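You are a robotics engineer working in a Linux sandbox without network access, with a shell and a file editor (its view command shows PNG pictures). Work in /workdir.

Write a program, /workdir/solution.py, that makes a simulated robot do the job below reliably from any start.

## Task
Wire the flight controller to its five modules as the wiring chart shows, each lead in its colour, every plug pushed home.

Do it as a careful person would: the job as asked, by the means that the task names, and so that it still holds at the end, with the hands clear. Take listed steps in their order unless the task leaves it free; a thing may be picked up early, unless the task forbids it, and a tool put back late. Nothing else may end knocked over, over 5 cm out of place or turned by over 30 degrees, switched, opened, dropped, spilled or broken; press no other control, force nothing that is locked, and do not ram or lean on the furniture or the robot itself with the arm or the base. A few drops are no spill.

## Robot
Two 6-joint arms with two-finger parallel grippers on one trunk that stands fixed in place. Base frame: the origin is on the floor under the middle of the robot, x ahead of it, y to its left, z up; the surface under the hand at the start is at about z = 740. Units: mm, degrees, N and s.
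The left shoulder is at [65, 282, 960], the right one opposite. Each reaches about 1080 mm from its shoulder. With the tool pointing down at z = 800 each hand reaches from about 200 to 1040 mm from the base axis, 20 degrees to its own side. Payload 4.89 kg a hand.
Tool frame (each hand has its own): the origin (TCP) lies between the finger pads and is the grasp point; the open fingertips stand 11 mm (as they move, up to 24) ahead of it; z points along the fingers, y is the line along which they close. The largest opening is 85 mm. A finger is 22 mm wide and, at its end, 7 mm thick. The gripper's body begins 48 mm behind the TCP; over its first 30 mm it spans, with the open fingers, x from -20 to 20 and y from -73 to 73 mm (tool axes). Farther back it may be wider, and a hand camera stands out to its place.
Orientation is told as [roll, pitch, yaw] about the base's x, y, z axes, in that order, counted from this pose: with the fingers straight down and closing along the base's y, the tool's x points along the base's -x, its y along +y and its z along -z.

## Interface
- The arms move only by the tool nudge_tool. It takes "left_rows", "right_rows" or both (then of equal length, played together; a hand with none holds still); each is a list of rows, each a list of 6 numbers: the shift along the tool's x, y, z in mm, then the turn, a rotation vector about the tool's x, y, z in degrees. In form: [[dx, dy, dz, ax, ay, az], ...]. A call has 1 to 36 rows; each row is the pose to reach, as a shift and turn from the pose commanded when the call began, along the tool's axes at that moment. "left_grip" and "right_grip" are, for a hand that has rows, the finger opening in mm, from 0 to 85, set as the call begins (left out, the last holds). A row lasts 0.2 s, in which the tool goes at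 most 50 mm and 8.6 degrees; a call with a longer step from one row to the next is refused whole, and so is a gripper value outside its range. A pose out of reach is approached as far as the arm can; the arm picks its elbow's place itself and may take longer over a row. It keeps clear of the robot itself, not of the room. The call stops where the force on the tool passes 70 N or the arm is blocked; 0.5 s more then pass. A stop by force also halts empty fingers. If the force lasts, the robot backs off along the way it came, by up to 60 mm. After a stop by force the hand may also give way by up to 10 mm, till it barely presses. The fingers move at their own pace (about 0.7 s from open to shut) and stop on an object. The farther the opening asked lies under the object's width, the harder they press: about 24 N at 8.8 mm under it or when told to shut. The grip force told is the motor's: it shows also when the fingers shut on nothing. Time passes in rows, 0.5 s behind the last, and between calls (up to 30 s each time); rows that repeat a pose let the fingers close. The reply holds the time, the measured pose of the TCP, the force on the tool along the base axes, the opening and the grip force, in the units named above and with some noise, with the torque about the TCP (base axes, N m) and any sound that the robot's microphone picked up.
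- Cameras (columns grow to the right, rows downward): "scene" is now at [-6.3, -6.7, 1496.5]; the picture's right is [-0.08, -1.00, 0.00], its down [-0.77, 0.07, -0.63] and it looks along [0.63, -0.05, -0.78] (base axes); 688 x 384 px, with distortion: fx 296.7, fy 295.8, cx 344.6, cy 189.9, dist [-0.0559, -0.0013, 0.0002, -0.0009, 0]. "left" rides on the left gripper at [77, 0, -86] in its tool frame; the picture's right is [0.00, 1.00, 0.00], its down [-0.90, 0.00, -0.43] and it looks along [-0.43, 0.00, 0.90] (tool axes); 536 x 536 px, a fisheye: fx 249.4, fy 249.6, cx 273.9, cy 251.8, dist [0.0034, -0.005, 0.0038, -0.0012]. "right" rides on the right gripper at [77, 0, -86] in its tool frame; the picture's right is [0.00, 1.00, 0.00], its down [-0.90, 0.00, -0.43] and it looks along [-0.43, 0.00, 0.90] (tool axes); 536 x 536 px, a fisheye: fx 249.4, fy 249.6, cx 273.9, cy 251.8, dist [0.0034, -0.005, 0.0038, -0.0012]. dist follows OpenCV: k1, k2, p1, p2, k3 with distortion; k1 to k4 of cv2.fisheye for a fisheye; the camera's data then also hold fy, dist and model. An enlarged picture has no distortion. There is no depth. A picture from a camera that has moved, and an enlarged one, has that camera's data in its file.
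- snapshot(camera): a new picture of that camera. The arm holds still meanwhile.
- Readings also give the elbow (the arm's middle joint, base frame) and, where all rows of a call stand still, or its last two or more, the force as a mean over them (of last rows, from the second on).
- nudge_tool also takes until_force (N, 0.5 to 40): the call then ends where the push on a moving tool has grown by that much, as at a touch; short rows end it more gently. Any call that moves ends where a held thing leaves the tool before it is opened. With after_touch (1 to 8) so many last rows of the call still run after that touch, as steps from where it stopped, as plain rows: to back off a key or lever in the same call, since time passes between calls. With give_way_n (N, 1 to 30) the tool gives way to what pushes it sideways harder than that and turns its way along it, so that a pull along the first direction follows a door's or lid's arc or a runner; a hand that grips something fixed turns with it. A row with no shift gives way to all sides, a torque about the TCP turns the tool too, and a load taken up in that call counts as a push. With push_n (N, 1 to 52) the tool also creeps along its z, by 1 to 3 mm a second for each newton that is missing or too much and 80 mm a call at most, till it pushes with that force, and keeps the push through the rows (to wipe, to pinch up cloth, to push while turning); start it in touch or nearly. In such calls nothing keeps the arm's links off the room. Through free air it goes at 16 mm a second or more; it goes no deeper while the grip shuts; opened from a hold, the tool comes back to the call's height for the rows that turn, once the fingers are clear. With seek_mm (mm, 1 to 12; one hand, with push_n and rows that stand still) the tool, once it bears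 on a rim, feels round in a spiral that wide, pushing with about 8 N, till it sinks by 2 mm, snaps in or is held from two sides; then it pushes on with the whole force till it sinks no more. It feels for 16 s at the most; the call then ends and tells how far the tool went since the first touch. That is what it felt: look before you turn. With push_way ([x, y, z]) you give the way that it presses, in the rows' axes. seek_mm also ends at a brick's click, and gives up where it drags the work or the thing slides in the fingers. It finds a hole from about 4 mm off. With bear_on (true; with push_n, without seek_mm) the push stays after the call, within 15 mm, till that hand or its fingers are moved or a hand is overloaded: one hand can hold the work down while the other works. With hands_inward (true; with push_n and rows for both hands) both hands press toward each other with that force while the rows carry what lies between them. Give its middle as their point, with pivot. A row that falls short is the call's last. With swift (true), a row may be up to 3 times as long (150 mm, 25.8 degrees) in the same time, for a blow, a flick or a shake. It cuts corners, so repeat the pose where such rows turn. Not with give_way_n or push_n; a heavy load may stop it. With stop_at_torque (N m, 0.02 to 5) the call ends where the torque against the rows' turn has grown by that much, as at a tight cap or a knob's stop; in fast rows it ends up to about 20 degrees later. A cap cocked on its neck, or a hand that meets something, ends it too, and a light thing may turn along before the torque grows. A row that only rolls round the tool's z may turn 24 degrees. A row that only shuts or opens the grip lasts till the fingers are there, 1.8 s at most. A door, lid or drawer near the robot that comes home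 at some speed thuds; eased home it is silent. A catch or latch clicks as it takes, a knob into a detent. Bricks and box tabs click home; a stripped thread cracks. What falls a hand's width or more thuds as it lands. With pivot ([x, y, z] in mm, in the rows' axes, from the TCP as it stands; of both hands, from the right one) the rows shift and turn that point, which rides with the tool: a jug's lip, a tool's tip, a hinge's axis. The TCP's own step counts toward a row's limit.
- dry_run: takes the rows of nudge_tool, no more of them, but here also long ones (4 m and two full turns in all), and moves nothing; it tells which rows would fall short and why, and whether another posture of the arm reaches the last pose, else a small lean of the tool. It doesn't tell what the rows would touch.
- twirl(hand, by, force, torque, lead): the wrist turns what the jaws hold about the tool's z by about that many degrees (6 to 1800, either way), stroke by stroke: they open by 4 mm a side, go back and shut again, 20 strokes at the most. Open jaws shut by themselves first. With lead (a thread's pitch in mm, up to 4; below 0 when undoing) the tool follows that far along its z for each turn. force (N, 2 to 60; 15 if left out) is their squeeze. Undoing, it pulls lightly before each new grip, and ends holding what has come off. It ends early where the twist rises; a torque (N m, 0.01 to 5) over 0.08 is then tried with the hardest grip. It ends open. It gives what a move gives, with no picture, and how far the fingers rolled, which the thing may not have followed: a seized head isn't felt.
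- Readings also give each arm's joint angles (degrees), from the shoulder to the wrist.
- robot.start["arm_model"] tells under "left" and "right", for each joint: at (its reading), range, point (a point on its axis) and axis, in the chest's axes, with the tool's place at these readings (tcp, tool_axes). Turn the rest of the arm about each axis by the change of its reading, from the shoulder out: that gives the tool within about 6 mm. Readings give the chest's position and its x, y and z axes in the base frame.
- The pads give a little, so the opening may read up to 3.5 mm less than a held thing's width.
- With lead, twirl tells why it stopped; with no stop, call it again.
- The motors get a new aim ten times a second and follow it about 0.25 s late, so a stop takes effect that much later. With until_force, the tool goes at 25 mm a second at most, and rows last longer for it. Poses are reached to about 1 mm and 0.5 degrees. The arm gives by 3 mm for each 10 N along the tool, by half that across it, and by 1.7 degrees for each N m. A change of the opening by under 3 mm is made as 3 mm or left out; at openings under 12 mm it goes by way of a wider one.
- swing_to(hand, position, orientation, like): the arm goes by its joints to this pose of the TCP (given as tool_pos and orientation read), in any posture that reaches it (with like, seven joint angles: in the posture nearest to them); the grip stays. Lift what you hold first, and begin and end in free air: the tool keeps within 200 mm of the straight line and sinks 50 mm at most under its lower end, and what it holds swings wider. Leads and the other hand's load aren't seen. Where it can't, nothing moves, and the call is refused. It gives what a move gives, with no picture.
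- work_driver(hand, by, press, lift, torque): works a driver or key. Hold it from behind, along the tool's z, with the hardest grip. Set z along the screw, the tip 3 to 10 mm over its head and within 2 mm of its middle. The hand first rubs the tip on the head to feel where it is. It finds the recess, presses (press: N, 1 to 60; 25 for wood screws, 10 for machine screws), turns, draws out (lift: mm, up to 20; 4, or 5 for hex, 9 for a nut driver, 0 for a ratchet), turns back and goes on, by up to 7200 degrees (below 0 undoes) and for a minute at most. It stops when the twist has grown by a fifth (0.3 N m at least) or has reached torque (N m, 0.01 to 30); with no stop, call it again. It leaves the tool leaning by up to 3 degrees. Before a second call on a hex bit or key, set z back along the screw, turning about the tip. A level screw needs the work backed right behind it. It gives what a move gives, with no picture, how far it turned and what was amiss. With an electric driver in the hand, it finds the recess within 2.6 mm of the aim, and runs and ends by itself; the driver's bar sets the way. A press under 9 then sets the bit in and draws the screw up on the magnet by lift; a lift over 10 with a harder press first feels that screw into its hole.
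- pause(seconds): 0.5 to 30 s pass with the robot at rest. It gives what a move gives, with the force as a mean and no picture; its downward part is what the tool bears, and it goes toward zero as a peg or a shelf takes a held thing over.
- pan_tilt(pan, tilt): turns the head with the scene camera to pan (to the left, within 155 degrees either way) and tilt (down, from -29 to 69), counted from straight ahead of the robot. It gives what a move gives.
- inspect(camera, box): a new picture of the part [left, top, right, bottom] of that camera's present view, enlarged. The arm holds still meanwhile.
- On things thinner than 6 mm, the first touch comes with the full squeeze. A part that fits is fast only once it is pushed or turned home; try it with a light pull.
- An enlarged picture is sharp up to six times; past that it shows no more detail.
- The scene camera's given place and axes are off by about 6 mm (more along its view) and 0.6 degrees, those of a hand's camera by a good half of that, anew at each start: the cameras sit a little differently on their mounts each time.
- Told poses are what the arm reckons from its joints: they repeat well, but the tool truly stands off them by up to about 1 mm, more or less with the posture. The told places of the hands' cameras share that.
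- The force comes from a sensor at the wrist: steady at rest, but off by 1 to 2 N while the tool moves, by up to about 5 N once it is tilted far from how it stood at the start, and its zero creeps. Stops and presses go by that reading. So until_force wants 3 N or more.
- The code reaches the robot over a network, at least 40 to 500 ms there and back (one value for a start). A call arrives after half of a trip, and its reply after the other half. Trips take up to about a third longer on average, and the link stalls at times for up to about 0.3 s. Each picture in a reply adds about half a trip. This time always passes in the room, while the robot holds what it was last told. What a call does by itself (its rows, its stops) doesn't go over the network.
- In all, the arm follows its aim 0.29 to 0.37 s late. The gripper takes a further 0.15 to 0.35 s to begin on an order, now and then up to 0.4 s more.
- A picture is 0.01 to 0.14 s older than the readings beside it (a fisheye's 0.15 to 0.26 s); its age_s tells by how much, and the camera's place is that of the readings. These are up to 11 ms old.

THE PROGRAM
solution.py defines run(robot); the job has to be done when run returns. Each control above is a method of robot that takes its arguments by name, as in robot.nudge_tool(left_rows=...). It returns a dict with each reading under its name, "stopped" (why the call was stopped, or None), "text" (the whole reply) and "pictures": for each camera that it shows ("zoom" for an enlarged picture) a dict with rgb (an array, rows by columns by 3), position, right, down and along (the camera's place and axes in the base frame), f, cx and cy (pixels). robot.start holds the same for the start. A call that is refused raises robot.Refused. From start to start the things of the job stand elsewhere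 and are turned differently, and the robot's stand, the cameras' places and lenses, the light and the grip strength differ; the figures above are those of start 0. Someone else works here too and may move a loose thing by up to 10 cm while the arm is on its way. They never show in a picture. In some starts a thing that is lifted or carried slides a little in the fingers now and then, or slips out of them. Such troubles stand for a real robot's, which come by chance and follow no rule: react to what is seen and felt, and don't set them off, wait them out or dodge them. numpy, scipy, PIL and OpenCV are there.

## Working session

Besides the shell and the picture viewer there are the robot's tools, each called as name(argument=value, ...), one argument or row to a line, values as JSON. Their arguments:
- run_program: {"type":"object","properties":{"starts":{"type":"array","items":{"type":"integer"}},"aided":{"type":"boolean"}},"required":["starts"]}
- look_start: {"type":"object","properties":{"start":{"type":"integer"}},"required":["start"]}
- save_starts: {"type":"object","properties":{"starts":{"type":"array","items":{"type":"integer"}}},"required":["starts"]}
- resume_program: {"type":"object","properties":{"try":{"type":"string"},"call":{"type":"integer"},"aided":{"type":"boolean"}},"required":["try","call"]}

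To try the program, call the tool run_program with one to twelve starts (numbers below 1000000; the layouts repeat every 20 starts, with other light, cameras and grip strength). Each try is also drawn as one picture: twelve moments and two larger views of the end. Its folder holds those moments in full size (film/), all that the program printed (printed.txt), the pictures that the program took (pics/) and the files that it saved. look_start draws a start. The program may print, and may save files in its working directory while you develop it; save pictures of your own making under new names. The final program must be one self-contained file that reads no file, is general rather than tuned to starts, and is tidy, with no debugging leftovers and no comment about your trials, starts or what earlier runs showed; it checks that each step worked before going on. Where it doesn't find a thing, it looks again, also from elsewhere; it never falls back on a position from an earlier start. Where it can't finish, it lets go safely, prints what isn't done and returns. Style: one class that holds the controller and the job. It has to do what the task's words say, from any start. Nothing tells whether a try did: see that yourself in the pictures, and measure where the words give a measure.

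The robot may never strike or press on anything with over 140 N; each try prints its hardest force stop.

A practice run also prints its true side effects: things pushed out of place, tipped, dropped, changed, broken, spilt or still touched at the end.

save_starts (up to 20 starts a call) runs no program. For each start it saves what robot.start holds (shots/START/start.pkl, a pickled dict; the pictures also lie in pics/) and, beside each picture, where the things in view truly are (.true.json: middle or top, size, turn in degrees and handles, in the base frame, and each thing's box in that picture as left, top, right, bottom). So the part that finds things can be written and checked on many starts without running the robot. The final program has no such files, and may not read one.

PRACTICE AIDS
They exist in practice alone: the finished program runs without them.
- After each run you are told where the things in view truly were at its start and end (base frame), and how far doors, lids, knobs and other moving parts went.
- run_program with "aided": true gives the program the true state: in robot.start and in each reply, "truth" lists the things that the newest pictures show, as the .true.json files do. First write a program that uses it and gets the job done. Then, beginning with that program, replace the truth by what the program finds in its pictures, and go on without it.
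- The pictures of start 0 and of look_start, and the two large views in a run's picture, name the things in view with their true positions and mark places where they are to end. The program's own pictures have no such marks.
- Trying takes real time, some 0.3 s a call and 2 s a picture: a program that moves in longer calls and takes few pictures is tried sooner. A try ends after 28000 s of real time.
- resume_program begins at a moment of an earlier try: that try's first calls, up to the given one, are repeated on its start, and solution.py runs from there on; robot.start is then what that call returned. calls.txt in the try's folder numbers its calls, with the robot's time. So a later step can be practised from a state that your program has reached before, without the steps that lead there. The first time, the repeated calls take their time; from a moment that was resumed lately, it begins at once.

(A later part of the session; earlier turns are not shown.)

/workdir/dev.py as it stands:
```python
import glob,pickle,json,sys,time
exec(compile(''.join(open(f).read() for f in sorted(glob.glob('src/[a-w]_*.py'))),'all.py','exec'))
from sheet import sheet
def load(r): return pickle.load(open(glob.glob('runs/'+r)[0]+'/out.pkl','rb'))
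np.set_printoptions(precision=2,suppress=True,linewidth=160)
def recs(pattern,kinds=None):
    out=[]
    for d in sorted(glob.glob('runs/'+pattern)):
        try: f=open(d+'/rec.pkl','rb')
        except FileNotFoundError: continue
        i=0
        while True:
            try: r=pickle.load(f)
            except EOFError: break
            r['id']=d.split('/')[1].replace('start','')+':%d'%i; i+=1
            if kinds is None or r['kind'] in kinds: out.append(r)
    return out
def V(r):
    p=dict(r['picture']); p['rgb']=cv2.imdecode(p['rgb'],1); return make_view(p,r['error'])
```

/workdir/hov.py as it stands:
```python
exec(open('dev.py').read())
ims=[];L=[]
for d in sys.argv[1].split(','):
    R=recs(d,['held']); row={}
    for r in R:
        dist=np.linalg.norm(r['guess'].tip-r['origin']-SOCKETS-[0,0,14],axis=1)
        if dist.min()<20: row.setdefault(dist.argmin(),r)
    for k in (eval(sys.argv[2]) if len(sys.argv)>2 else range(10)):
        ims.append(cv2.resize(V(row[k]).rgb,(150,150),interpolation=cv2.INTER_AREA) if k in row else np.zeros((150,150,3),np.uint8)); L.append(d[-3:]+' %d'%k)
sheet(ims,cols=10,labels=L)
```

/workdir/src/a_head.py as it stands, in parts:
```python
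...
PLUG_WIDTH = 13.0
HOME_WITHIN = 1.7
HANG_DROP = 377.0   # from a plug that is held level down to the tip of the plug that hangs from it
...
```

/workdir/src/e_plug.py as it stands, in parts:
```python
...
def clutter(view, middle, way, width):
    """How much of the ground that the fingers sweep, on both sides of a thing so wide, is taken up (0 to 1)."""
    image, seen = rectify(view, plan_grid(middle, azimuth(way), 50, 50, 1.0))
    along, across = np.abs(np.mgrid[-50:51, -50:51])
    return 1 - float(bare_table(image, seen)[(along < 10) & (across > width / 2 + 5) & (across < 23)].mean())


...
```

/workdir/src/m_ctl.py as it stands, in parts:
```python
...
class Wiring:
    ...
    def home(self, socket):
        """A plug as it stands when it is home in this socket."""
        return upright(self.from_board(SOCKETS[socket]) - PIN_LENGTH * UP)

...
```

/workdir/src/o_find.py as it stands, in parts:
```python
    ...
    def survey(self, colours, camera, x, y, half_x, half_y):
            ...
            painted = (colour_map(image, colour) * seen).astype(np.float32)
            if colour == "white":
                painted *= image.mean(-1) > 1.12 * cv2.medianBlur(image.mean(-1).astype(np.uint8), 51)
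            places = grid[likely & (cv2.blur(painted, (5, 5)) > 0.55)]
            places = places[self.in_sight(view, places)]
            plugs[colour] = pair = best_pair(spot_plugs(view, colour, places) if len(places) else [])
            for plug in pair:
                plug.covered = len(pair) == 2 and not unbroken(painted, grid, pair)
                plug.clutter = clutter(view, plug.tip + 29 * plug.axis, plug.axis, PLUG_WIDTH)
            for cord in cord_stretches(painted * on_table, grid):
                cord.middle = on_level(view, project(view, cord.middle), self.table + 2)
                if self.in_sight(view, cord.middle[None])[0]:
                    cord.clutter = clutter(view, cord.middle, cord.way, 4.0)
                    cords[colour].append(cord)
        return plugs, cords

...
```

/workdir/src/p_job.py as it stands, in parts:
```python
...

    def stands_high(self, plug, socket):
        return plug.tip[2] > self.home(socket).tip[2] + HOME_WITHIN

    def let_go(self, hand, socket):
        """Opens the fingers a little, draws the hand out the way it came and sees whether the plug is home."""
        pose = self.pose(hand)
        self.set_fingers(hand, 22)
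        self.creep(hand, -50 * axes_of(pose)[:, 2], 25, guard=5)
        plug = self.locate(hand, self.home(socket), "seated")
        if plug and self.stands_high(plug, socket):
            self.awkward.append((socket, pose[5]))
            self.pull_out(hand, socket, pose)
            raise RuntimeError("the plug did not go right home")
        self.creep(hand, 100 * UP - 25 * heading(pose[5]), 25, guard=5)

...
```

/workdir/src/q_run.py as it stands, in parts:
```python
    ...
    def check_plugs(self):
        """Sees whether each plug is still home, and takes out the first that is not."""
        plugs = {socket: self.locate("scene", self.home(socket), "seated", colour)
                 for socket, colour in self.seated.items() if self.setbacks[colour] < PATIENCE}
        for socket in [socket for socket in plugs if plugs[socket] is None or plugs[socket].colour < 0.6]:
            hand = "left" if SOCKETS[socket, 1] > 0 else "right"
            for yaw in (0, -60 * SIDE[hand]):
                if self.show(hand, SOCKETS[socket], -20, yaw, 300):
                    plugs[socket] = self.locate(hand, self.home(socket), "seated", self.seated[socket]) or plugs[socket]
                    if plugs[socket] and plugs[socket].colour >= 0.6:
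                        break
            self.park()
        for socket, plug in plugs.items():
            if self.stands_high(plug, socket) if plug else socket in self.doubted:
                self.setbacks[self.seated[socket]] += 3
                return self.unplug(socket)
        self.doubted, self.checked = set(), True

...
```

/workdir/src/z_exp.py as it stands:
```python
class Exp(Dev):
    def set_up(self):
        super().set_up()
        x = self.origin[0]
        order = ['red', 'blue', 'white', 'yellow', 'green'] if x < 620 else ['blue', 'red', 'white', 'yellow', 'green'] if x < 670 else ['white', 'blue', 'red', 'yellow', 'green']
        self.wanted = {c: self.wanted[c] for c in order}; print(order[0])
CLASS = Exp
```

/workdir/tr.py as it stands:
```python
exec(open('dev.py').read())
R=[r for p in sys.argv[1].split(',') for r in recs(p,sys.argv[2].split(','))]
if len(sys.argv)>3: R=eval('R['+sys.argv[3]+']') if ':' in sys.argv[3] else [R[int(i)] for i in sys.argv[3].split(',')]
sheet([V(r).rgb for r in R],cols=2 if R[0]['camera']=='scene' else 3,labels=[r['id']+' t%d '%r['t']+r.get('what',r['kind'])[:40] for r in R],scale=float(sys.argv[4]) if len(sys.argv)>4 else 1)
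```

View /workdir/v/a.png

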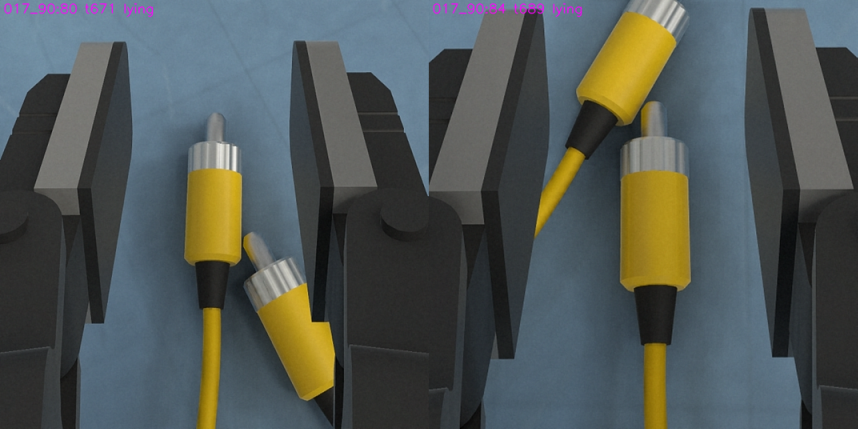

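```bash
cd /workdir && python3 - <<'E'
exec(open('dev.py').read())
R=[r for r in recs('01[67]*',['seated']) if r['fit']]
for name,sel in (('near',lambda r:r['camera']!='scene' and np.linalg.norm(r['pose'][:3]-r['guess'].tip)<130),('far',lambda r:r['camera']!='scene' and np.linalg.norm(r['pose'][:3]-r['guess'].tip)>130),('scene',lambda r:r['camera']=='scene')):
    v=np.sort([r['fit'].tip[2]-r['guess'].tip[2]+0.5*np.degrees(np.arccos(r['fit'].axis[2])) for r in R if sel(r)])
    print(name,len(v),v.mean().round(2),v.std().round(2),v[-8:])
E
python3 - <<'E'
import json,glob
def sub(f,a,b):
    s=open(f).read(); assert s.count(a)==1,(f,a,s.count(a)); open(f,'w').write(s.replace(a,b))
sub('src/e_plug.py','[(along < 10) & (across > width / 2 + 5) & (across < 23)]','[(along < 16) & (across > width / 2 + 5) & (across < 21)]')
sub('src/o_find.py','plug.tip + 29 * plug.axis','plug.tip + 36 * plug.axis')
sub('src/p_job.py','''    def stands_high(self, plug, socket):
        return plug.tip[2] > self.home(socket).tip[2] + HOME_WITHIN
''','''    def off_home(self, plug, socket):
        """How far a plug stands proud of its socket; two degrees of lean count as a millimetre."""
        return plug.tip[2] - self.home(socket).tip[2] + np.degrees(np.arccos(plug.axis[2])) / 2
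''')
sub('src/p_job.py','if plug and self.stands_high(plug, socket):','if plug and self.off_home(plug, socket) > HOME_WITHIN:')
sub('src/q_run.py','if self.stands_high(plug, socket) if plug else socket in self.doubted:','if self.off_home(plug, socket) > 2 * HOME_WITHIN if plug else socket in self.doubted:')
sub('src/a_head.py','HOME_WITHIN = 1.7','HOME_WITHIN = 1.6')
T={}
for n in range(20):
    t=json.load(open(glob.glob('shots/%d/pics/*scene.true.json'%n)[0]))
    T[n]=[x['centre'][:2] for x in t['things'] if x['name']=='red plug']
open('src/z_lay.py','w').write('''
LAYOUTS = %r
def layout_of(tip):
    return min(LAYOUTS, key=lambda n: min([np.linalg.norm(np.array(p) - tip[:2]) for p in LAYOUTS[n]] or [999]))
'''%T)
open('src/z_exp.py','w').write('''
class Exp(Dev):
    def pick_up(self, grasp):
        global TAKING_YAW
        if not self.tried:
            n = layout_of(grasp.plug.tip + 23 * grasp.plug.axis)
            TAKING_YAW = [-65.0, -50.0, -35.0, -20.0][n % 4]; print('taking', TAKING_YAW)
        super().pick_up(grasp)
CLASS = Exp
''')
E
./build.sh src/x_dev.py src/y_dev.py src/z_lay.py src/z_exp.py
```

```text
near 180 -0.07 0.44 [0.7  0.7  0.71 0.75 0.76 0.86 0.89 2.37]
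far 24 0.16 0.66 [0.44 0.48 0.6  0.84 0.93 0.97 1.38 1.62]
scene 183 0.41 0.66 [1.12 1.13 1.14 1.18 1.26 1.76 2.19 3.64]
```

run_program(
  starts=[100,101,102,103,108,109,110,111,112,113,114,115],
)

```text
start 100: the program ran to its end; ended at 730 s after 326 calls; force stops 0; side effects: none; picture: runs/018_start100/film.png
truly, at the start (base frame, mm): red lead middle [445.0, -399.0, 743.0]; red plug middle [475.0, -291.0, 746.0], turned -27.0 degrees; red plug middle [514.0, -311.0, 746.0], turned -27.0 degrees; yellow lead middle [700.0, 336.0, 743.0]; yellow plug middle [660.0, 231.0, 746.0], turned -10.0 degrees; yellow plug middle [704.0, 224.0, 746.0], turned -10.0 degrees; green lead middle [547.0, 286.0, 743.0]; green plug middle [523.0, 176.0, 746.0], turned -1.0 degrees; green plug middle [567.0, 176.0, 746.0], turned -1.0 degrees; blue lead middle [804.0, -372.0, 743.0]; blue plug middle [757.0, -270.0, 746.0], turned 14.0 degrees; blue plug middle [800.0, -260.0, 746.0], turned 14.0 degrees; white lead middle [778.0, 322.0, 743.0]; white plug middle [780.0, 210.0, 746.0], turned 12.0 degrees; white plug middle [823.0, 220.0, 746.0], turned 12.0 degrees
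truly, at the end (base frame, mm): red lead middle [670.0, -6.0, 825.0]; red plug middle [674.0, -50.0, 787.0], turned 82.0 degrees; red plug middle [596.0, 22.0, 787.0], turned 159.0 degrees; yellow lead middle [660.0, 33.0, 821.0]; yellow plug middle [674.0, 94.0, 787.0], turned 143.0 degrees; yellow plug middle [596.0, -14.0, 787.0], turned 75.0 degrees; green lead middle [644.0, -100.0, 851.0]; green plug middle [596.0, -50.0, 787.0], turned -156.0 degrees; green plug middle [674.0, -194.0, 787.0], turned 125.0 degrees; blue lead middle [665.0, -58.0, 817.0]; blue plug middle [596.0, -86.0, 787.0], turned 22.0 degrees; blue plug middle [674.0, 22.0, 787.0], turned 88.0 degrees; white lead middle [641.0, -68.0, 847.0]; white plug middle [595.0, -122.0, 787.0], turned -156.0 degrees; white plug middle [674.0, -122.0, 787.0], turned 126.0 degrees
taking -65.0
All five leads are plugged in.
730

start 101: the program ran to its end; ended at 832 s after 357 calls; force stops 0; side effects: none; picture: runs/018_start101/film.png
truly, at the start (base frame, mm): red lead middle [633.0, -351.0, 744.0]; red plug middle [648.0, -236.0, 746.0], turned -15.0 degrees; red plug middle [681.0, -256.0, 747.0], turned -20.0 degrees; yellow lead middle [746.0, 395.0, 743.0]; yellow plug middle [705.0, 291.0, 746.0], turned -10.0 degrees; yellow plug middle [748.0, 283.0, 746.0], turned -10.0 degrees; green lead middle [505.0, 330.0, 743.0]; green plug middle [526.0, 220.0, 746.0], turned 22.0 degrees; green plug middle [567.0, 237.0, 746.0], turned 22.0 degrees; blue lead middle [707.0, -315.0, 743.0]; blue plug middle [748.0, -211.0, 746.0], turned -32.0 degrees; blue plug middle [785.0, -235.0, 746.0], turned -34.0 degrees; white lead middle [916.0, 378.0, 743.0]; white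 plug middle [889.0, 270.0, 746.0], turned -3.0 degrees; white plug middle [932.0, 268.0, 746.0], turned -3.0 degrees; wiring chart middle [977.0, -49.0, 873.0], turned -103.0 degrees
truly, at the end (base frame, mm): red lead middle [717.0, 92.0, 822.0]; red plug middle [724.0, 50.0, 787.0], turned 83.0 degrees; red plug middle [646.0, 122.0, 787.0], turned 148.0 degrees; yellow lead middle [709.0, 133.0, 821.0]; yellow plug middle [724.0, 194.0, 787.0], turned 144.0 degrees; yellow plug middle [646.0, 86.0, 787.0], turned 74.0 degrees; green lead middle [722.0, 1.0, 809.0]; green plug middle [646.0, 50.0, 787.0], turned -156.0 degrees; green plug middle [724.0, -94.0, 787.0], turned 133.0 degrees; blue lead middle [713.0, 45.0, 818.0]; blue plug middle [646.0, 14.0, 787.0], turned 23.0 degrees; blue plug middle [724.0, 122.0, 787.0], turned 78.0 degrees; white lead middle [690.0, 27.0, 867.0]; white plug middle [646.0, -22.0, 787.0], turned -157.0 degrees; white plug middle [724.0, -22.0, 787.0], turned 105.0 degrees
taking -50.0
yellow lead in work: a plug slipped out of the fingers
All five leads are plugged in.
832

start 102: the program ran to its end; ended at 742 s after 318 calls; force stops 0; side effects: none; picture: runs/018_start102/film.png
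truly, at the start (base frame, mm): red lead middle [486.0, -284.0, 743.0]; red plug middle [404.0, -209.0, 746.0], turned 36.0 degrees; red plug middle [439.0, -183.0, 746.0], turned 36.0 degrees; yellow lead middle [601.0, 312.0, 743.0]; yellow plug middle [613.0, 201.0, 746.0], turned 18.0 degrees; yellow plug middle [655.0, 214.0, 746.0], turned 18.0 degrees; green lead middle [423.0, 278.0, 743.0]; green plug middle [419.0, 166.0, 746.0], turned 9.0 degrees; green plug middle [462.0, 173.0, 746.0], turned 9.0 degrees; blue lead middle [718.0, -385.0, 743.0]; blue plug middle [711.0, -273.0, 746.0], turned -8.0 degrees; blue plug middle [754.0, -279.0, 746.0], turned -8.0 degrees; white lead middle [757.0, 287.0, 743.0]; white plug middle [709.0, 185.0, 746.0], turned -14.0 degrees; white plug middle [752.0, 175.0, 746.0], turned -14.0 degrees; wiring chart middle [903.0, -42.0, 873.0], turned -96.0 degrees
truly, at the end (base frame, mm): red lead middle [618.0, -9.0, 821.0]; red plug middle [624.0, -50.0, 787.0], turned 82.0 degrees; red plug middle [546.0, 22.0, 787.0], turned 129.0 degrees; yellow lead middle [607.0, 35.0, 822.0]; yellow plug middle [624.0, 94.0, 787.0], turned 144.0 degrees; yellow plug middle [546.0, -14.0, 787.0], turned 94.0 degrees; green lead middle [587.0, -109.0, 847.0]; green plug middle [546.0, -50.0, 787.0], turned -157.0 degrees; green plug middle [624.0, -194.0, 787.0], turned 154.0 degrees; blue lead middle [596.0, -50.0, 820.0]; blue plug middle [546.0, -86.0, 787.0], turned 23.0 degrees; blue plug middle [624.0, 22.0, 787.0], turned 58.0 degrees; white lead middle [600.0, -111.0, 890.0]; white plug middle [624.0, -122.0, 787.0], turned 167.0 degrees; white plug middle [546.0, -122.0, 787.0], turned -157.0 degrees
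taking -35.0
white lead in work: a plug slipped out of the fingers
All five leads are plugged in.
742

start 103: the program ran to its end; ended at 1754 s after 730 calls; force stops 1, the hardest at 78 N; side effects: none; picture: runs/018_start103/film.png
truly, at the start (base frame, mm): red lead middle [657.0, -254.0, 744.0]; red plug middle [614.0, -149.0, 746.0], turned 12.0 degrees; red plug middle [658.0, -143.0, 746.0], turned 9.0 degrees; yellow lead middle [807.0, 429.0, 743.0]; yellow plug middle [766.0, 325.0, 746.0], turned -10.0 degrees; yellow plug middle [809.0, 317.0, 746.0], turned -10.0 degrees; green lead middle [684.0, 432.0, 743.0]; green plug middle [634.0, 332.0, 746.0], turned -15.0 degrees; green plug middle [677.0, 321.0, 746.0], turned -15.0 degrees; blue lead middle [711.0, -221.0, 744.0]; blue plug middle [738.0, -113.0, 746.0], turned -23.0 degrees; blue plug middle [779.0, -130.0, 746.0], turned -26.0 degrees; white lead middle [937.0, 397.0, 743.0]; white plug middle [933.0, 285.0, 746.0], turned 9.0 degrees; white plug middle [977.0, 292.0, 746.0], turned 9.0 degrees
truly, at the end (base frame, mm): red lead middle [769.0, 138.0, 815.0]; red plug middle [774.0, 100.0, 787.0], turned 82.0 degrees; red plug middle [696.0, 172.0, 787.0], turned 113.0 degrees; yellow lead middle [755.0, 193.0, 820.0]; yellow plug middle [774.0, 244.0, 787.0], turned 144.0 degrees; yellow plug middle [696.0, 136.0, 787.0], turned 121.0 degrees; green lead middle [749.0, 42.0, 820.0]; green plug middle [696.0, 100.0, 787.0], turned -156.0 degrees; green plug middle [774.0, -44.0, 787.0], turned 169.0 degrees; blue lead middle [745.0, 129.0, 816.0]; blue plug middle [696.0, 64.0, 787.0], turned -63.0 degrees; blue plug middle [774.0, 172.0, 787.0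], turned -48.0 degrees; white lead middle [551.0, 186.0, 750.0]; white plug middle [561.0, 88.0, 746.0], turned 134.0 degrees; white plug middle [539.0, 180.0, 746.0], turned 2.0 degrees
taking -20.0
blue lead in work: a move fell short
blue lead in work: a move fell short
blue lead in work: a move fell short
blue lead in work: a move fell short
white lead in work: a plug slipped out of the fingers
white lead in work: the plug does not show in the fingers
white lead in work: its other plug does not hang free
white lead in work: the plug no longer lies where it was seen
white lead in work: the hanging plug has moved
white lead in work: the hanging plug has moved
white lead in work: a plug slipped out of the fingers
white lead in work: a move was stopped: stopped in row 9 (left hand): the force on the tool passed its limit at 78 N (the readings are from after the stop) (hand on the other arm); the commanded pose is now the measured one
white lead in work: the hanging plug has moved
white lead in work: its other plug does not hang free
white lead in work: a plug slipped out of the fingers
white lead in work: its other plug does not hang free
Not wired: white
1754

start 108: the program ran to its end; ended at 1030 s after 442 calls; force stops 0; side effects: none; picture: runs/018_start108/film.png
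truly, at the start (base frame, mm): red lead middle [577.0, -205.0, 743.0]; red plug middle [542.0, -99.0, 746.0], turned 7.0 degrees; red plug middle [586.0, -94.0, 746.0], turned 7.0 degrees; yellow lead middle [765.0, 445.0, 744.0]; yellow plug middle [711.0, 346.0, 747.0], turned -24.0 degrees; yellow plug middle [754.0, 334.0, 747.0], turned -18.0 degrees; green lead middle [518.0, 458.0, 743.0]; green plug middle [529.0, 347.0, 746.0], turned 17.0 degrees; green plug middle [571.0, 360.0, 746.0], turned 17.0 degrees; blue lead middle [697.0, -250.0, 743.0]; blue plug middle [710.0, -139.0, 746.0], turned -18.0 degrees; blue plug middle [752.0, -152.0, 746.0], turned -18.0 degrees; white lead middle [772.0, 403.0, 744.0]; white plug middle [818.0, 302.0, 746.0], turned 36.0 degrees; white plug middle [854.0, 325.0, 746.0], turned 38.0 degrees; wiring chart middle [942.0, -5.0, 873.0], turned -94.0 degrees
truly, at the end (base frame, mm): red lead middle [720.0, 143.0, 824.0]; red plug middle [724.0, 100.0, 787.0], turned 83.0 degrees; red plug middle [646.0, 172.0, 787.0], turned 158.0 degrees; yellow lead middle [698.0, 176.0, 885.0]; yellow plug middle [724.0, 244.0, 787.0], turned -36.0 degrees; yellow plug middle [646.0, 136.0, 787.0], turned -123.0 degrees; green lead middle [695.0, 50.0, 851.0]; green plug middle [646.0, 100.0, 787.0], turned -156.0 degrees; green plug middle [724.0, -44.0, 787.0], turned 125.0 degrees; blue lead middle [714.0, 93.0, 817.0]; blue plug middle [646.0, 64.0, 787.0], turned 22.0 degrees; blue plug middle [724.0, 172.0, 787.0], turned 89.0 degrees; white lead middle [693.0, 82.0, 848.0]; white plug middle [646.0, 28.0, 787.0], turned -157.0 degrees; white plug middle [724.0, 28.0, 787.0], turned 125.0 degrees
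taking -65.0
yellow lead in work: the fingers came down on something
yellow lead in work: the fingers came down on something
yellow lead in work: the fingers came down on something
yellow lead in work: the fingers came down on something
yellow lead in work: the fingers came down on something
All five leads are plugged in.
1030

start 109: the program ran to its end; ended at 910 s after 401 calls; force stops 0; side effects: none; picture: runs/018_start109/film.png
truly, at the start (base frame, mm): red lead middle [556.0, -214.0, 743.0]; red plug middle [533.0, -105.0, 746.0], turned 0.0 degrees; red plug middle [577.0, -104.0, 746.0], turned 0.0 degrees; yellow lead middle [788.0, 486.0, 743.0]; yellow plug middle [727.0, 392.0, 746.0], turned -22.0 degrees; yellow plug middle [767.0, 376.0, 746.0], turned -22.0 degrees; green lead middle [579.0, 393.0, 743.0]; green plug middle [540.0, 288.0, 746.0], turned -9.0 degrees; green plug middle [584.0, 281.0, 746.0], turned -9.0 degrees; blue lead middle [727.0, -249.0, 743.0]; blue plug middle [770.0, -146.0, 746.0], turned -34.0 degrees; blue plug middle [807.0, -171.0, 746.0], turned -34.0 degrees; white lead middle [880.0, 460.0, 743.0]; white plug middle [855.0, 351.0, 746.0], turned -2.0 degrees; white plug middle [899.0, 350.0, 746.0], turned -2.0 degrees
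truly, at the end (base frame, mm): red lead middle [716.0, 141.0, 819.0]; red plug middle [724.0, 100.0, 787.0], turned 83.0 degrees; red plug middle [646.0, 172.0, 787.0], turned 153.0 degrees; yellow lead middle [709.0, 185.0, 821.0]; yellow plug middle [724.0, 244.0, 787.0], turned 143.0 degrees; yellow plug middle [646.0, 136.0, 787.0], turned 82.0 degrees; green lead middle [696.0, 51.0, 848.0]; green plug middle [645.0, 100.0, 787.0], turned -157.0 degrees; green plug middle [725.0, -44.0, 787.0], turned 132.0 degrees; blue lead middle [713.0, 96.0, 818.0]; blue plug middle [647.0, 64.0, 787.0], turned 23.0 degrees; blue plug middle [724.0, 172.0, 787.0], turned 76.0 degrees; white lead middle [691.0, 82.0, 838.0]; white plug middle [645.0, 28.0, 788.0], turned -157.0 degrees; white plug middle [724.0, 28.0, 787.0], turned 132.0 degrees
taking -50.0
red lead in work: a plug slipped out of the fingers
yellow lead in work: a plug slipped out of the fingers
green lead in work: a plug slipped out of the fingers
green lead in work: a plug slipped out of the fingers
All five leads are plugged in.
910

start 110: the program ran to its end; ended at 1173 s after 451 calls; force stops 0; side effects: none; picture: runs/018_start110/film.png
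truly, at the start (base frame, mm): red lead middle [501.0, -348.0, 743.0]; red plug middle [511.0, -237.0, 746.0], turned -17.0 degrees; red plug middle [554.0, -249.0, 746.0], turned -17.0 degrees; yellow lead middle [707.0, 387.0, 744.0]; yellow plug middle [667.0, 279.0, 746.0], turned -7.0 degrees; yellow plug middle [712.0, 279.0, 746.0], turned -11.0 degrees; green lead middle [532.0, 345.0, 743.0]; green plug middle [518.0, 234.0, 746.0], turned 4.0 degrees; green plug middle [562.0, 237.0, 746.0], turned 4.0 degrees; blue lead middle [707.0, -367.0, 743.0]; blue plug middle [677.0, -259.0, 746.0], turned 4.0 degrees; blue plug middle [721.0, -256.0, 746.0], turned 4.0 degrees; white lead middle [779.0, 379.0, 744.0]; white plug middle [776.0, 270.0, 746.0], turned 3.0 degrees; white plug middle [819.0, 272.0, 746.0], turned 11.0 degrees
truly, at the end (base frame, mm): red lead middle [666.0, 42.0, 820.0]; red plug middle [674.0, 0.0, 787.0], turned 83.0 degrees; red plug middle [596.0, 72.0, 787.0], turned 130.0 degrees; yellow lead middle [642.0, 85.0, 886.0]; yellow plug middle [674.0, 145.0, 788.0], turned -37.0 degrees; yellow plug middle [596.0, 36.0, 787.0], turned 26.0 degrees; green lead middle [633.0, -54.0, 854.0]; green plug middle [596.0, 0.0, 787.0], turned -156.0 degrees; green plug middle [674.0, -144.0, 787.0], turned 154.0 degrees; blue lead middle [648.0, 0.0, 820.0]; blue plug middle [596.0, -36.0, 787.0], turned 23.0 degrees; blue plug middle [674.0, 72.0, 787.0], turned 60.0 degrees; white lead middle [634.0, -29.0, 839.0]; white plug middle [596.0, -72.0, 787.0], turned -156.0 degrees; white plug middle [674.0, -72.0, 787.0], turned 168.0 degrees
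taking -35.0
yellow lead in work: the fingers came down on something
yellow lead in work: the fingers came down on something
yellow lead in work: a plug slipped out of the fingers
yellow lead in work: a plug slipped out of the fingers
yellow lead in work: the fingers did not close on the plug
yellow lead in work: the plug does not show in the fingers
All five leads are plugged in.
1173

start 111: the program ran to its end; ended at 798 s after 353 calls; force stops 0; side effects: none; picture: runs/018_start111/film.png
truly, at the start (base frame, mm): red lead middle [465.0, -419.0, 743.0]; red plug middle [465.0, -307.0, 746.0], turned -11.0 degrees; red plug middle [508.0, -316.0, 746.0], turned -11.0 degrees; yellow lead middle [715.0, 259.0, 743.0]; yellow plug middle [671.0, 156.0, 746.0], turned -12.0 degrees; yellow plug middle [714.0, 147.0, 746.0], turned -12.0 degrees; green lead middle [465.0, 206.0, 743.0]; green plug middle [454.0, 95.0, 746.0], turned 6.0 degrees; green plug middle [498.0, 99.0, 746.0], turned 6.0 degrees; blue lead middle [743.0, -428.0, 743.0]; blue plug middle [735.0, -316.0, 746.0], turned -8.0 degrees; blue plug middle [779.0, -322.0, 746.0], turned -8.0 degrees; white lead middle [770.0, 143.0, 743.0]; white plug middle [773.0, 31.0, 746.0], turned 13.0 degrees; white plug middle [816.0, 40.0, 746.0], turned 13.0 degrees
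truly, at the end (base frame, mm): red lead middle [668.0, -61.0, 818.0]; red plug middle [674.0, -100.0, 787.0], turned 83.0 degrees; red plug middle [596.0, -28.0, 787.0], turned 113.0 degrees; yellow lead middle [653.0, -6.0, 820.0]; yellow plug middle [674.0, 45.0, 787.0], turned 144.0 degrees; yellow plug middle [596.0, -64.0, 787.0], turned 122.0 degrees; green lead middle [639.0, -155.0, 845.0]; green plug middle [596.0, -100.0, 787.0], turned -156.0 degrees; green plug middle [674.0, -244.0, 787.0], turned 169.0 degrees; blue lead middle [639.0, -91.0, 820.0]; blue plug middle [596.0, -136.0, 787.0], turned 23.0 degrees; blue plug middle [674.0, -27.0, 787.0], turned 42.0 degrees; white lead middle [669.0, -157.0, 806.0]; white plug middle [596.0, -172.0, 787.0], turned -58.0 degrees; white plug middle [674.0, -172.0, 787.0], turned -88.0 degrees
taking -20.0
white lead in work: its other plug does not hang free
All five leads are plugged in.
794

start 112: the program ran to its end; ended at 743 s after 320 calls; force stops 0; side effects: none; picture: runs/018_start112/film.png
truly, at the start (base frame, mm): red lead middle [671.0, -424.0, 743.0]; red plug middle [701.0, -316.0, 746.0], turned -27.0 degrees; red plug middle [740.0, -336.0, 746.0], turned -27.0 degrees; yellow lead middle [825.0, 365.0, 745.0]; yellow plug middle [817.0, 256.0, 747.0], turned -180.0 degrees; yellow plug middle [845.0, 261.0, 746.0], turned -165.0 degrees; green lead middle [764.0, 329.0, 743.0]; green plug middle [704.0, 234.0, 746.0], turned -21.0 degrees; green plug middle [746.0, 219.0, 746.0], turned -21.0 degrees; blue lead middle [827.0, -453.0, 743.0]; blue plug middle [817.0, -341.0, 746.0], turned -6.0 degrees; blue plug middle [861.0, -346.0, 746.0], turned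 -6.0 degrees; white lead middle [923.0, 330.0, 743.0]; white plug middle [926.0, 219.0, 746.0], turned 8.0 degrees; white plug middle [966.0, 227.0, 746.0], turned 12.0 degrees
truly, at the end (base frame, mm): red lead middle [819.0, -6.0, 824.0]; red plug middle [824.0, -50.0, 787.0], turned 83.0 degrees; red plug middle [746.0, 22.0, 787.0], turned 158.0 degrees; yellow lead middle [780.0, 33.0, 886.0]; yellow plug middle [824.0, 94.0, 787.0], turned -37.0 degrees; yellow plug middle [746.0, -14.0, 787.0], turned -138.0 degrees; green lead middle [813.0, -101.0, 847.0]; green plug middle [746.0, -50.0, 787.0], turned -157.0 degrees; green plug middle [824.0, -194.0, 787.0], turned 127.0 degrees; blue lead middle [815.0, -59.0, 816.0]; blue plug middle [746.0, -86.0, 787.0], turned 22.0 degrees; blue plug middle [824.0, 22.0, 787.0], turned 89.0 degrees; white lead middle [792.0, -66.0, 840.0]; white plug middle [746.0, -122.0, 787.0], turned -157.0 degrees; white plug middle [824.0, -122.0, 787.0], turned 126.0 degrees
taking -65.0
All five leads are plugged in.
743

start 113: the program ran to its end; ended at 716 s after 318 calls; force stops 0; side effects: none; picture: runs/018_start113/film.png
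truly, at the start (base frame, mm): red lead middle [644.0, -223.0, 743.0]; red plug middle [581.0, -131.0, 746.0], turned 23.0 degrees; red plug middle [621.0, -113.0, 746.0], turned 23.0 degrees; yellow lead middle [831.0, 447.0, 744.0]; yellow plug middle [775.0, 350.0, 746.0], turned -18.0 degrees; yellow plug middle [817.0, 335.0, 747.0], turned -22.0 degrees; green lead middle [674.0, 403.0, 743.0]; green plug middle [639.0, 296.0, 746.0], turned -7.0 degrees; green plug middle [683.0, 291.0, 746.0], turned -7.0 degrees; blue lead middle [805.0, -341.0, 743.0]; blue plug middle [803.0, -229.0, 746.0], turned -11.0 degrees; blue plug middle [847.0, -238.0, 746.0], turned -11.0 degrees; white lead middle [864.0, 337.0, 743.0]; white plug middle [886.0, 227.0, 746.0], turned 23.0 degrees; white plug middle [927.0, 244.0, 746.0], turned 22.0 degrees
truly, at the end (base frame, mm): red lead middle [768.0, 93.0, 823.0]; red plug middle [774.0, 50.0, 787.0], turned 82.0 degrees; red plug middle [696.0, 122.0, 787.0], turned 149.0 degrees; yellow lead middle [758.0, 137.0, 821.0]; yellow plug middle [774.0, 194.0, 787.0], turned 143.0 degrees; yellow plug middle [696.0, 86.0, 787.0], turned 85.0 degrees; green lead middle [738.0, -8.0, 848.0]; green plug middle [695.0, 50.0, 787.0], turned -157.0 degrees; green plug middle [774.0, -94.0, 787.0], turned 132.0 degrees; blue lead middle [762.0, 43.0, 818.0]; blue plug middle [696.0, 14.0, 787.0], turned 22.0 degrees; blue plug middle [774.0, 122.0, 787.0], turned 79.0 degrees; white lead middle [753.0, -15.0, 891.0]; white plug middle [774.0, -22.0, 787.0], turned 146.0 degrees; white plug middle [696.0, -22.0, 787.0], turned -157.0 degrees
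taking -50.0
All five leads are plugged in.
716

start 114: the program ran to its end; ended at 812 s after 316 calls; force stops 0; side effects: none; picture: runs/018_start114/film.png
truly, at the start (base frame, mm): red lead middle [640.0, -282.0, 743.0]; red plug middle [590.0, -182.0, 746.0], turned 15.0 degrees; red plug middle [632.0, -171.0, 746.0], turned 15.0 degrees; yellow lead middle [792.0, 458.0, 745.0]; yellow plug middle [765.0, 356.0, 747.0], turned -10.0 degrees; yellow plug middle [793.0, 343.0, 747.0], turned -9.0 degrees; green lead middle [711.0, 404.0, 743.0]; green plug middle [641.0, 315.0, 746.0], turned -28.0 degrees; green plug middle [681.0, 298.0, 746.0], turned -26.0 degrees; blue lead middle [811.0, -287.0, 743.0]; blue plug middle [788.0, -178.0, 746.0], turned 1.0 degrees; blue plug middle [832.0, -177.0, 746.0], turned 0.0 degrees; white lead middle [824.0, 382.0, 743.0]; white plug middle [861.0, 277.0, 746.0], turned 30.0 degrees; white plug middle [898.0, 300.0, 746.0], turned 30.0 degrees
truly, at the end (base frame, mm): red lead middle [768.0, 91.0, 820.0]; red plug middle [774.0, 50.0, 787.0], turned 82.0 degrees; red plug middle [696.0, 122.0, 787.0], turned 130.0 degrees; yellow lead middle [758.0, 136.0, 822.0]; yellow plug middle [774.0, 195.0, 787.0], turned 143.0 degrees; yellow plug middle [696.0, 86.0, 787.0], turned 95.0 degrees; green lead middle [733.0, -6.0, 854.0]; green plug middle [695.0, 50.0, 787.0], turned -157.0 degrees; green plug middle [774.0, -94.0, 787.0], turned 154.0 degrees; blue lead middle [753.0, 50.0, 820.0]; blue plug middle [696.0, 14.0, 787.0], turned 22.0 degrees; blue plug middle [774.0, 122.0, 787.0], turned 61.0 degrees; white lead middle [741.0, 25.0, 842.0]; white plug middle [696.0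, -22.0, 787.0], turned -157.0 degrees; white plug middle [774.0, -22.0, 787.0], turned 157.0 degrees
taking -35.0
All five leads are plugged in.
811

start 115: the program ran to its end; ended at 815 s after 334 calls; force stops 0; side effects: none; picture: runs/018_start115/film.png
truly, at the start (base frame, mm): red lead middle [636.0, -238.0, 743.0]; red plug middle [565.0, -152.0, 746.0], turned 28.0 degrees; red plug middle [604.0, -131.0, 746.0], turned 28.0 degrees; yellow lead middle [779.0, 379.0, 743.0]; yellow plug middle [778.0, 267.0, 746.0], turned 11.0 degrees; yellow plug middle [821.0, 275.0, 746.0], turned 11.0 degrees; green lead middle [640.0, 279.0, 743.0]; green plug middle [570.0, 192.0, 746.0], turned -27.0 degrees; green plug middle [609.0, 172.0, 746.0], turned -27.0 degrees; blue lead middle [748.0, -312.0, 743.0]; blue plug middle [706.0, -208.0, 746.0], turned 11.0 degrees; blue plug middle [749.0, -200.0, 746.0], turned 11.0 degrees; white lead middle [889.0, 411.0, 743.0]; white plug middle [861.0, 303.0, 746.0], turned -4.0 degrees; white plug middle [905.0, 301.0, 746.0], turned -4.0 degrees
truly, at the end (base frame, mm): red lead middle [767.0, 89.0, 818.0]; red plug middle [774.0, 50.0, 787.0], turned 83.0 degrees; red plug middle [696.0, 122.0, 787.0], turned 111.0 degrees; yellow lead middle [753.0, 144.0, 820.0]; yellow plug middle [774.0, 194.0, 787.0], turned 143.0 degrees; yellow plug middle [696.0, 86.0, 787.0], turned 122.0 degrees; green lead middle [731.0, -6.0, 855.0]; green plug middle [696.0, 50.0, 787.0], turned -157.0 degrees; green plug middle [774.0, -94.0, 787.0], turned 169.0 degrees; blue lead middle [741.0, 55.0, 821.0]; blue plug middle [696.0, 14.0, 787.0], turned 23.0 degrees; blue plug middle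 [774.0, 122.0, 787.0], turned 45.0 degrees; white lead middle [731.0, 22.0, 840.0]; white plug middle [696.0, -22.0, 787.0], turned -157.0 degrees; white plug middle [774.0, -22.0, 787.0], turned 172.0 degrees
taking -20.0
green lead in work: a plug slipped out of the fingers
All five leads are plugged in.
814
```

```bash
cd /workdir && python3 hov.py 018_start100,018_start108,018_start112,018_start101,018_start109,018_start113,018_start102,018_start110,018_start114
```

```text
(no output)
```

View /workdir/v/a.png

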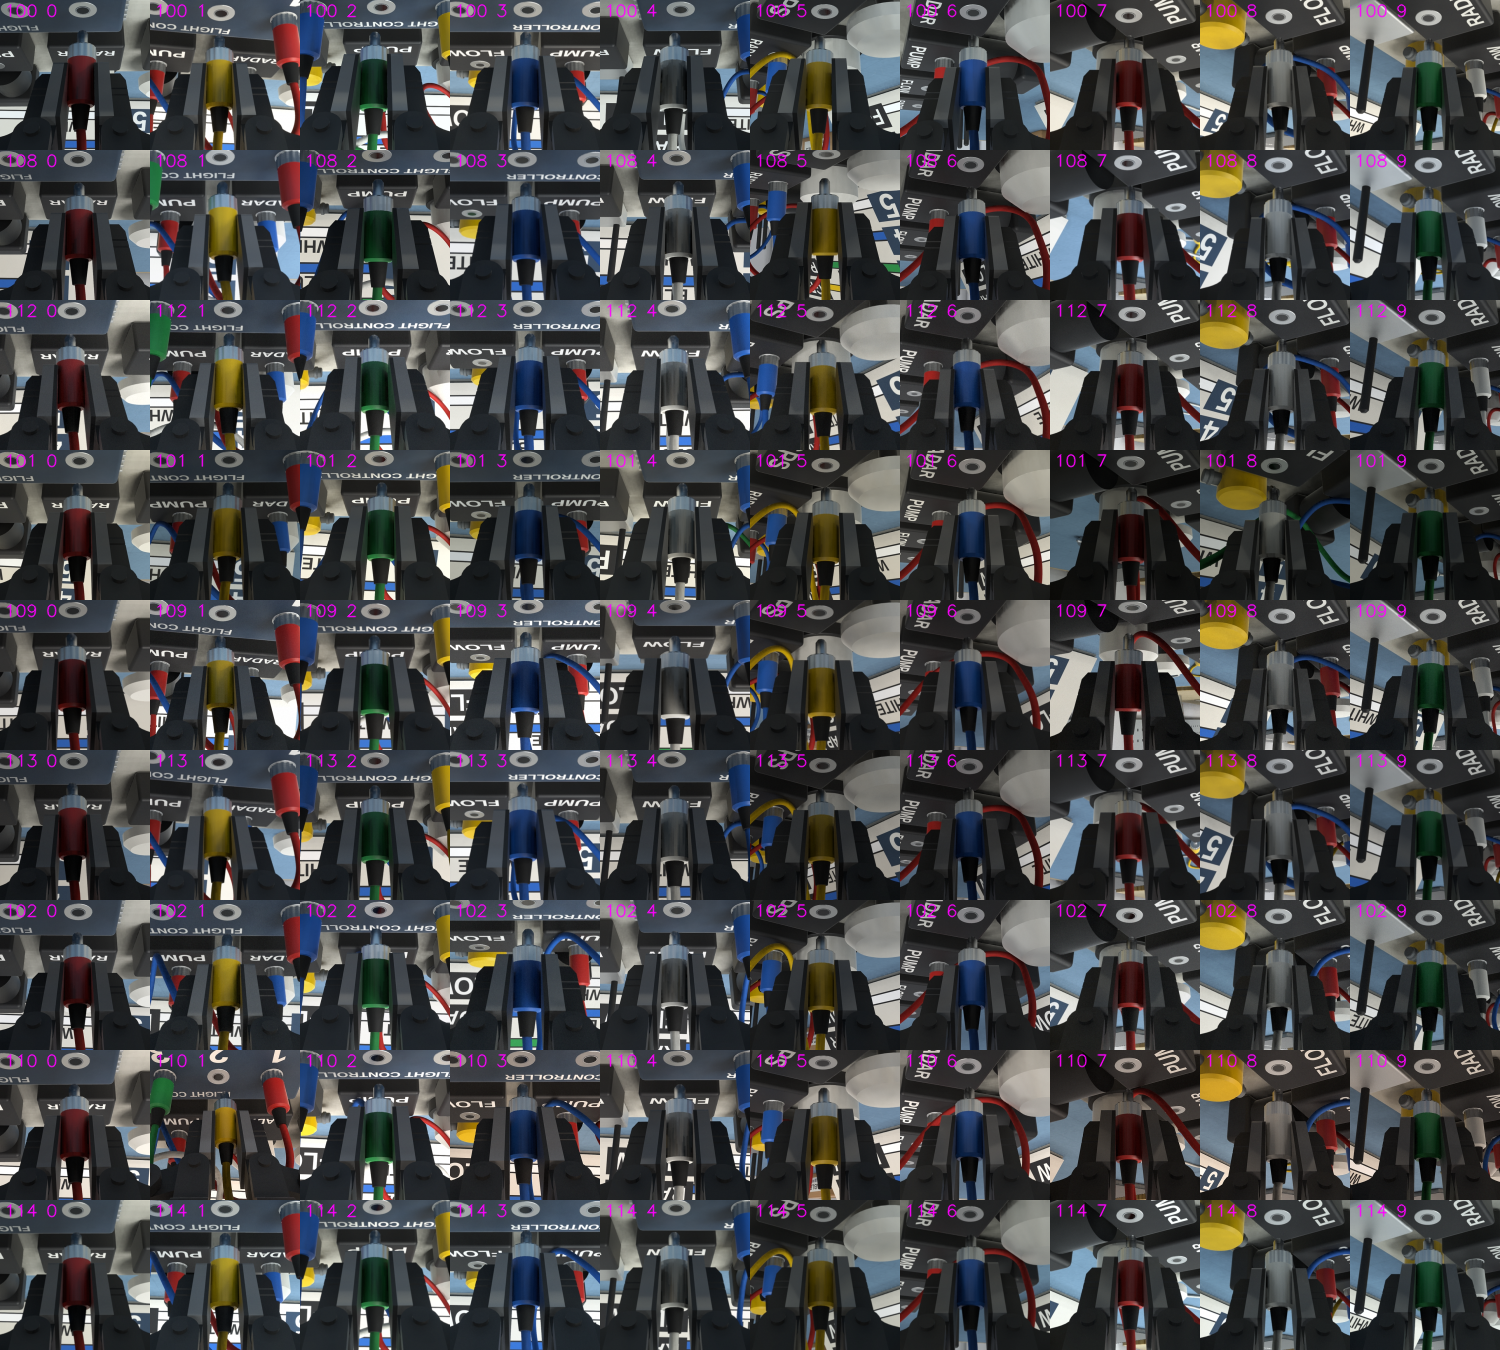

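```bash
cd /workdir && f=runs/018_start103/log.txt; grep -n '!!!\|STEP' $f | cut -c1-110 | sed -n 4,70p; python3 tr.py 018_start103 trouble 0,3,4,5,6,7,8,9,10,11,12,13 0.55
```

```text
71:STEP 76 red ['right'] [0]
88:STEP 92 red [] [0, 7]
100:STEP 103 blue ['left'] [0, 7]
103:!!! RuntimeError('a move fell short')
104:STEP 106 blue ['left'] [0, 7]
106:!!! RuntimeError('a move fell short')
107:STEP 108 blue ['left'] [0, 7]
109:!!! RuntimeError('a move fell short')
110:STEP 110 blue ['left'] [0, 7]
112:!!! RuntimeError('a move fell short')
113:STEP 112 blue ['left'] [0, 7]
116:STEP 114 blue [] [0, 7]
127:STEP 125 blue ['left'] [0, 7]
147:STEP 143 blue ['left', 'right'] [0, 7]
163:STEP 156 blue ['left'] [0, 3, 7]
179:STEP 171 blue [] [0, 3, 6, 7]
190:STEP 182 white ['left'] [0, 3, 6, 7]
209:STEP 200 white ['left', 'right'] [0, 3, 6, 7]
212:!!! RuntimeError('a plug slipped out of the fingers')
213:STEP 202 white ['left'] [0, 3, 6, 7]
234:STEP 222 white ['left', 'right'] [0, 3, 6, 7]
250:STEP 235 white ['left'] [0, 3, 6, 7, 8]
256:!!! RuntimeError('the plug does not show in the fingers')
257:STEP 242 white ['left'] [0, 3, 6, 7, 8]
260:STEP 244 white [] [0, 3, 6, 7, 8]
268:STEP 251 white ['right'] [0, 3, 6, 7]
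296:!!! RuntimeError('its other plug does not hang free')
297:STEP 286 white ['right'] [0, 3, 6, 7]
302:STEP 290 white [] [0, 3, 6, 7]
308:!!! RuntimeError('the plug no longer lies where it was seen')
309:STEP 297 white [] [0, 3, 6, 7]
320:STEP 308 white ['left'] [0, 3, 6, 7]
341:!!! RuntimeError('the hanging plug has moved')
342:STEP 333 white ['left'] [0, 3, 6, 7]
359:!!! RuntimeError('the hanging plug has moved')
360:STEP 353 white ['left'] [0, 3, 6, 7]
390:!!! RuntimeError('a plug slipped out of the fingers')
391:STEP 387 white [] [0, 3, 6, 7]
404:STEP 398 yellow ['left'] [0, 3, 6, 7]
423:STEP 415 yellow ['left', 'right'] [0, 3, 6, 7]
440:STEP 429 yellow ['left'] [0, 1, 3, 6, 7]
456:STEP 444 yellow [] [0, 1, 3, 5, 6, 7]
468:STEP 456 white ['left'] [0, 1, 3, 5, 6, 7]
497:!!! RuntimeError('a move was stopped: stopped in row 9 (left hand): the force on the tool passed its limit
498:STEP 492 white ['left'] [0, 1, 3, 5, 6, 7]
503:STEP 496 white [] [0, 1, 3, 5, 6, 7]
514:STEP 507 white ['left'] [0, 1, 3, 5, 6, 7]
531:!!! RuntimeError('the hanging plug has moved')
532:STEP 527 white ['left'] [0, 1, 3, 5, 6, 7]
560:!!! RuntimeError('its other plug does not hang free')
561:STEP 561 white ['left'] [0, 1, 3, 5, 6, 7]
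566:STEP 565 white [] [0, 1, 3, 5, 6, 7]
577:STEP 575 white ['left'] [0, 1, 3, 5, 6, 7]
606:!!! RuntimeError('a plug slipped out of the fingers')
607:STEP 608 white [] [0, 1, 3, 5, 6, 7]
621:STEP 621 white ['left'] [0, 1, 3, 5, 6, 7]
649:!!! RuntimeError('its other plug does not hang free')
650:STEP 655 white ['left'] [0, 1, 3, 5, 6, 7]
655:STEP 659 white [] [0, 1, 3, 5, 6, 7]
666:STEP 669 green ['left'] [0, 1, 3, 5, 6, 7]
685:STEP 686 green ['left', 'right'] [0, 1, 3, 5, 6, 7]
701:STEP 699 green ['left'] [0, 1, 3, 5, 6, 7, 9]
717:STEP 714 green [] [0, 1, 2, 3, 5, 6, 7, 9]
733:STEP 729 green [] [0, 1, 2, 3, 5, 6, 7, 9]
```

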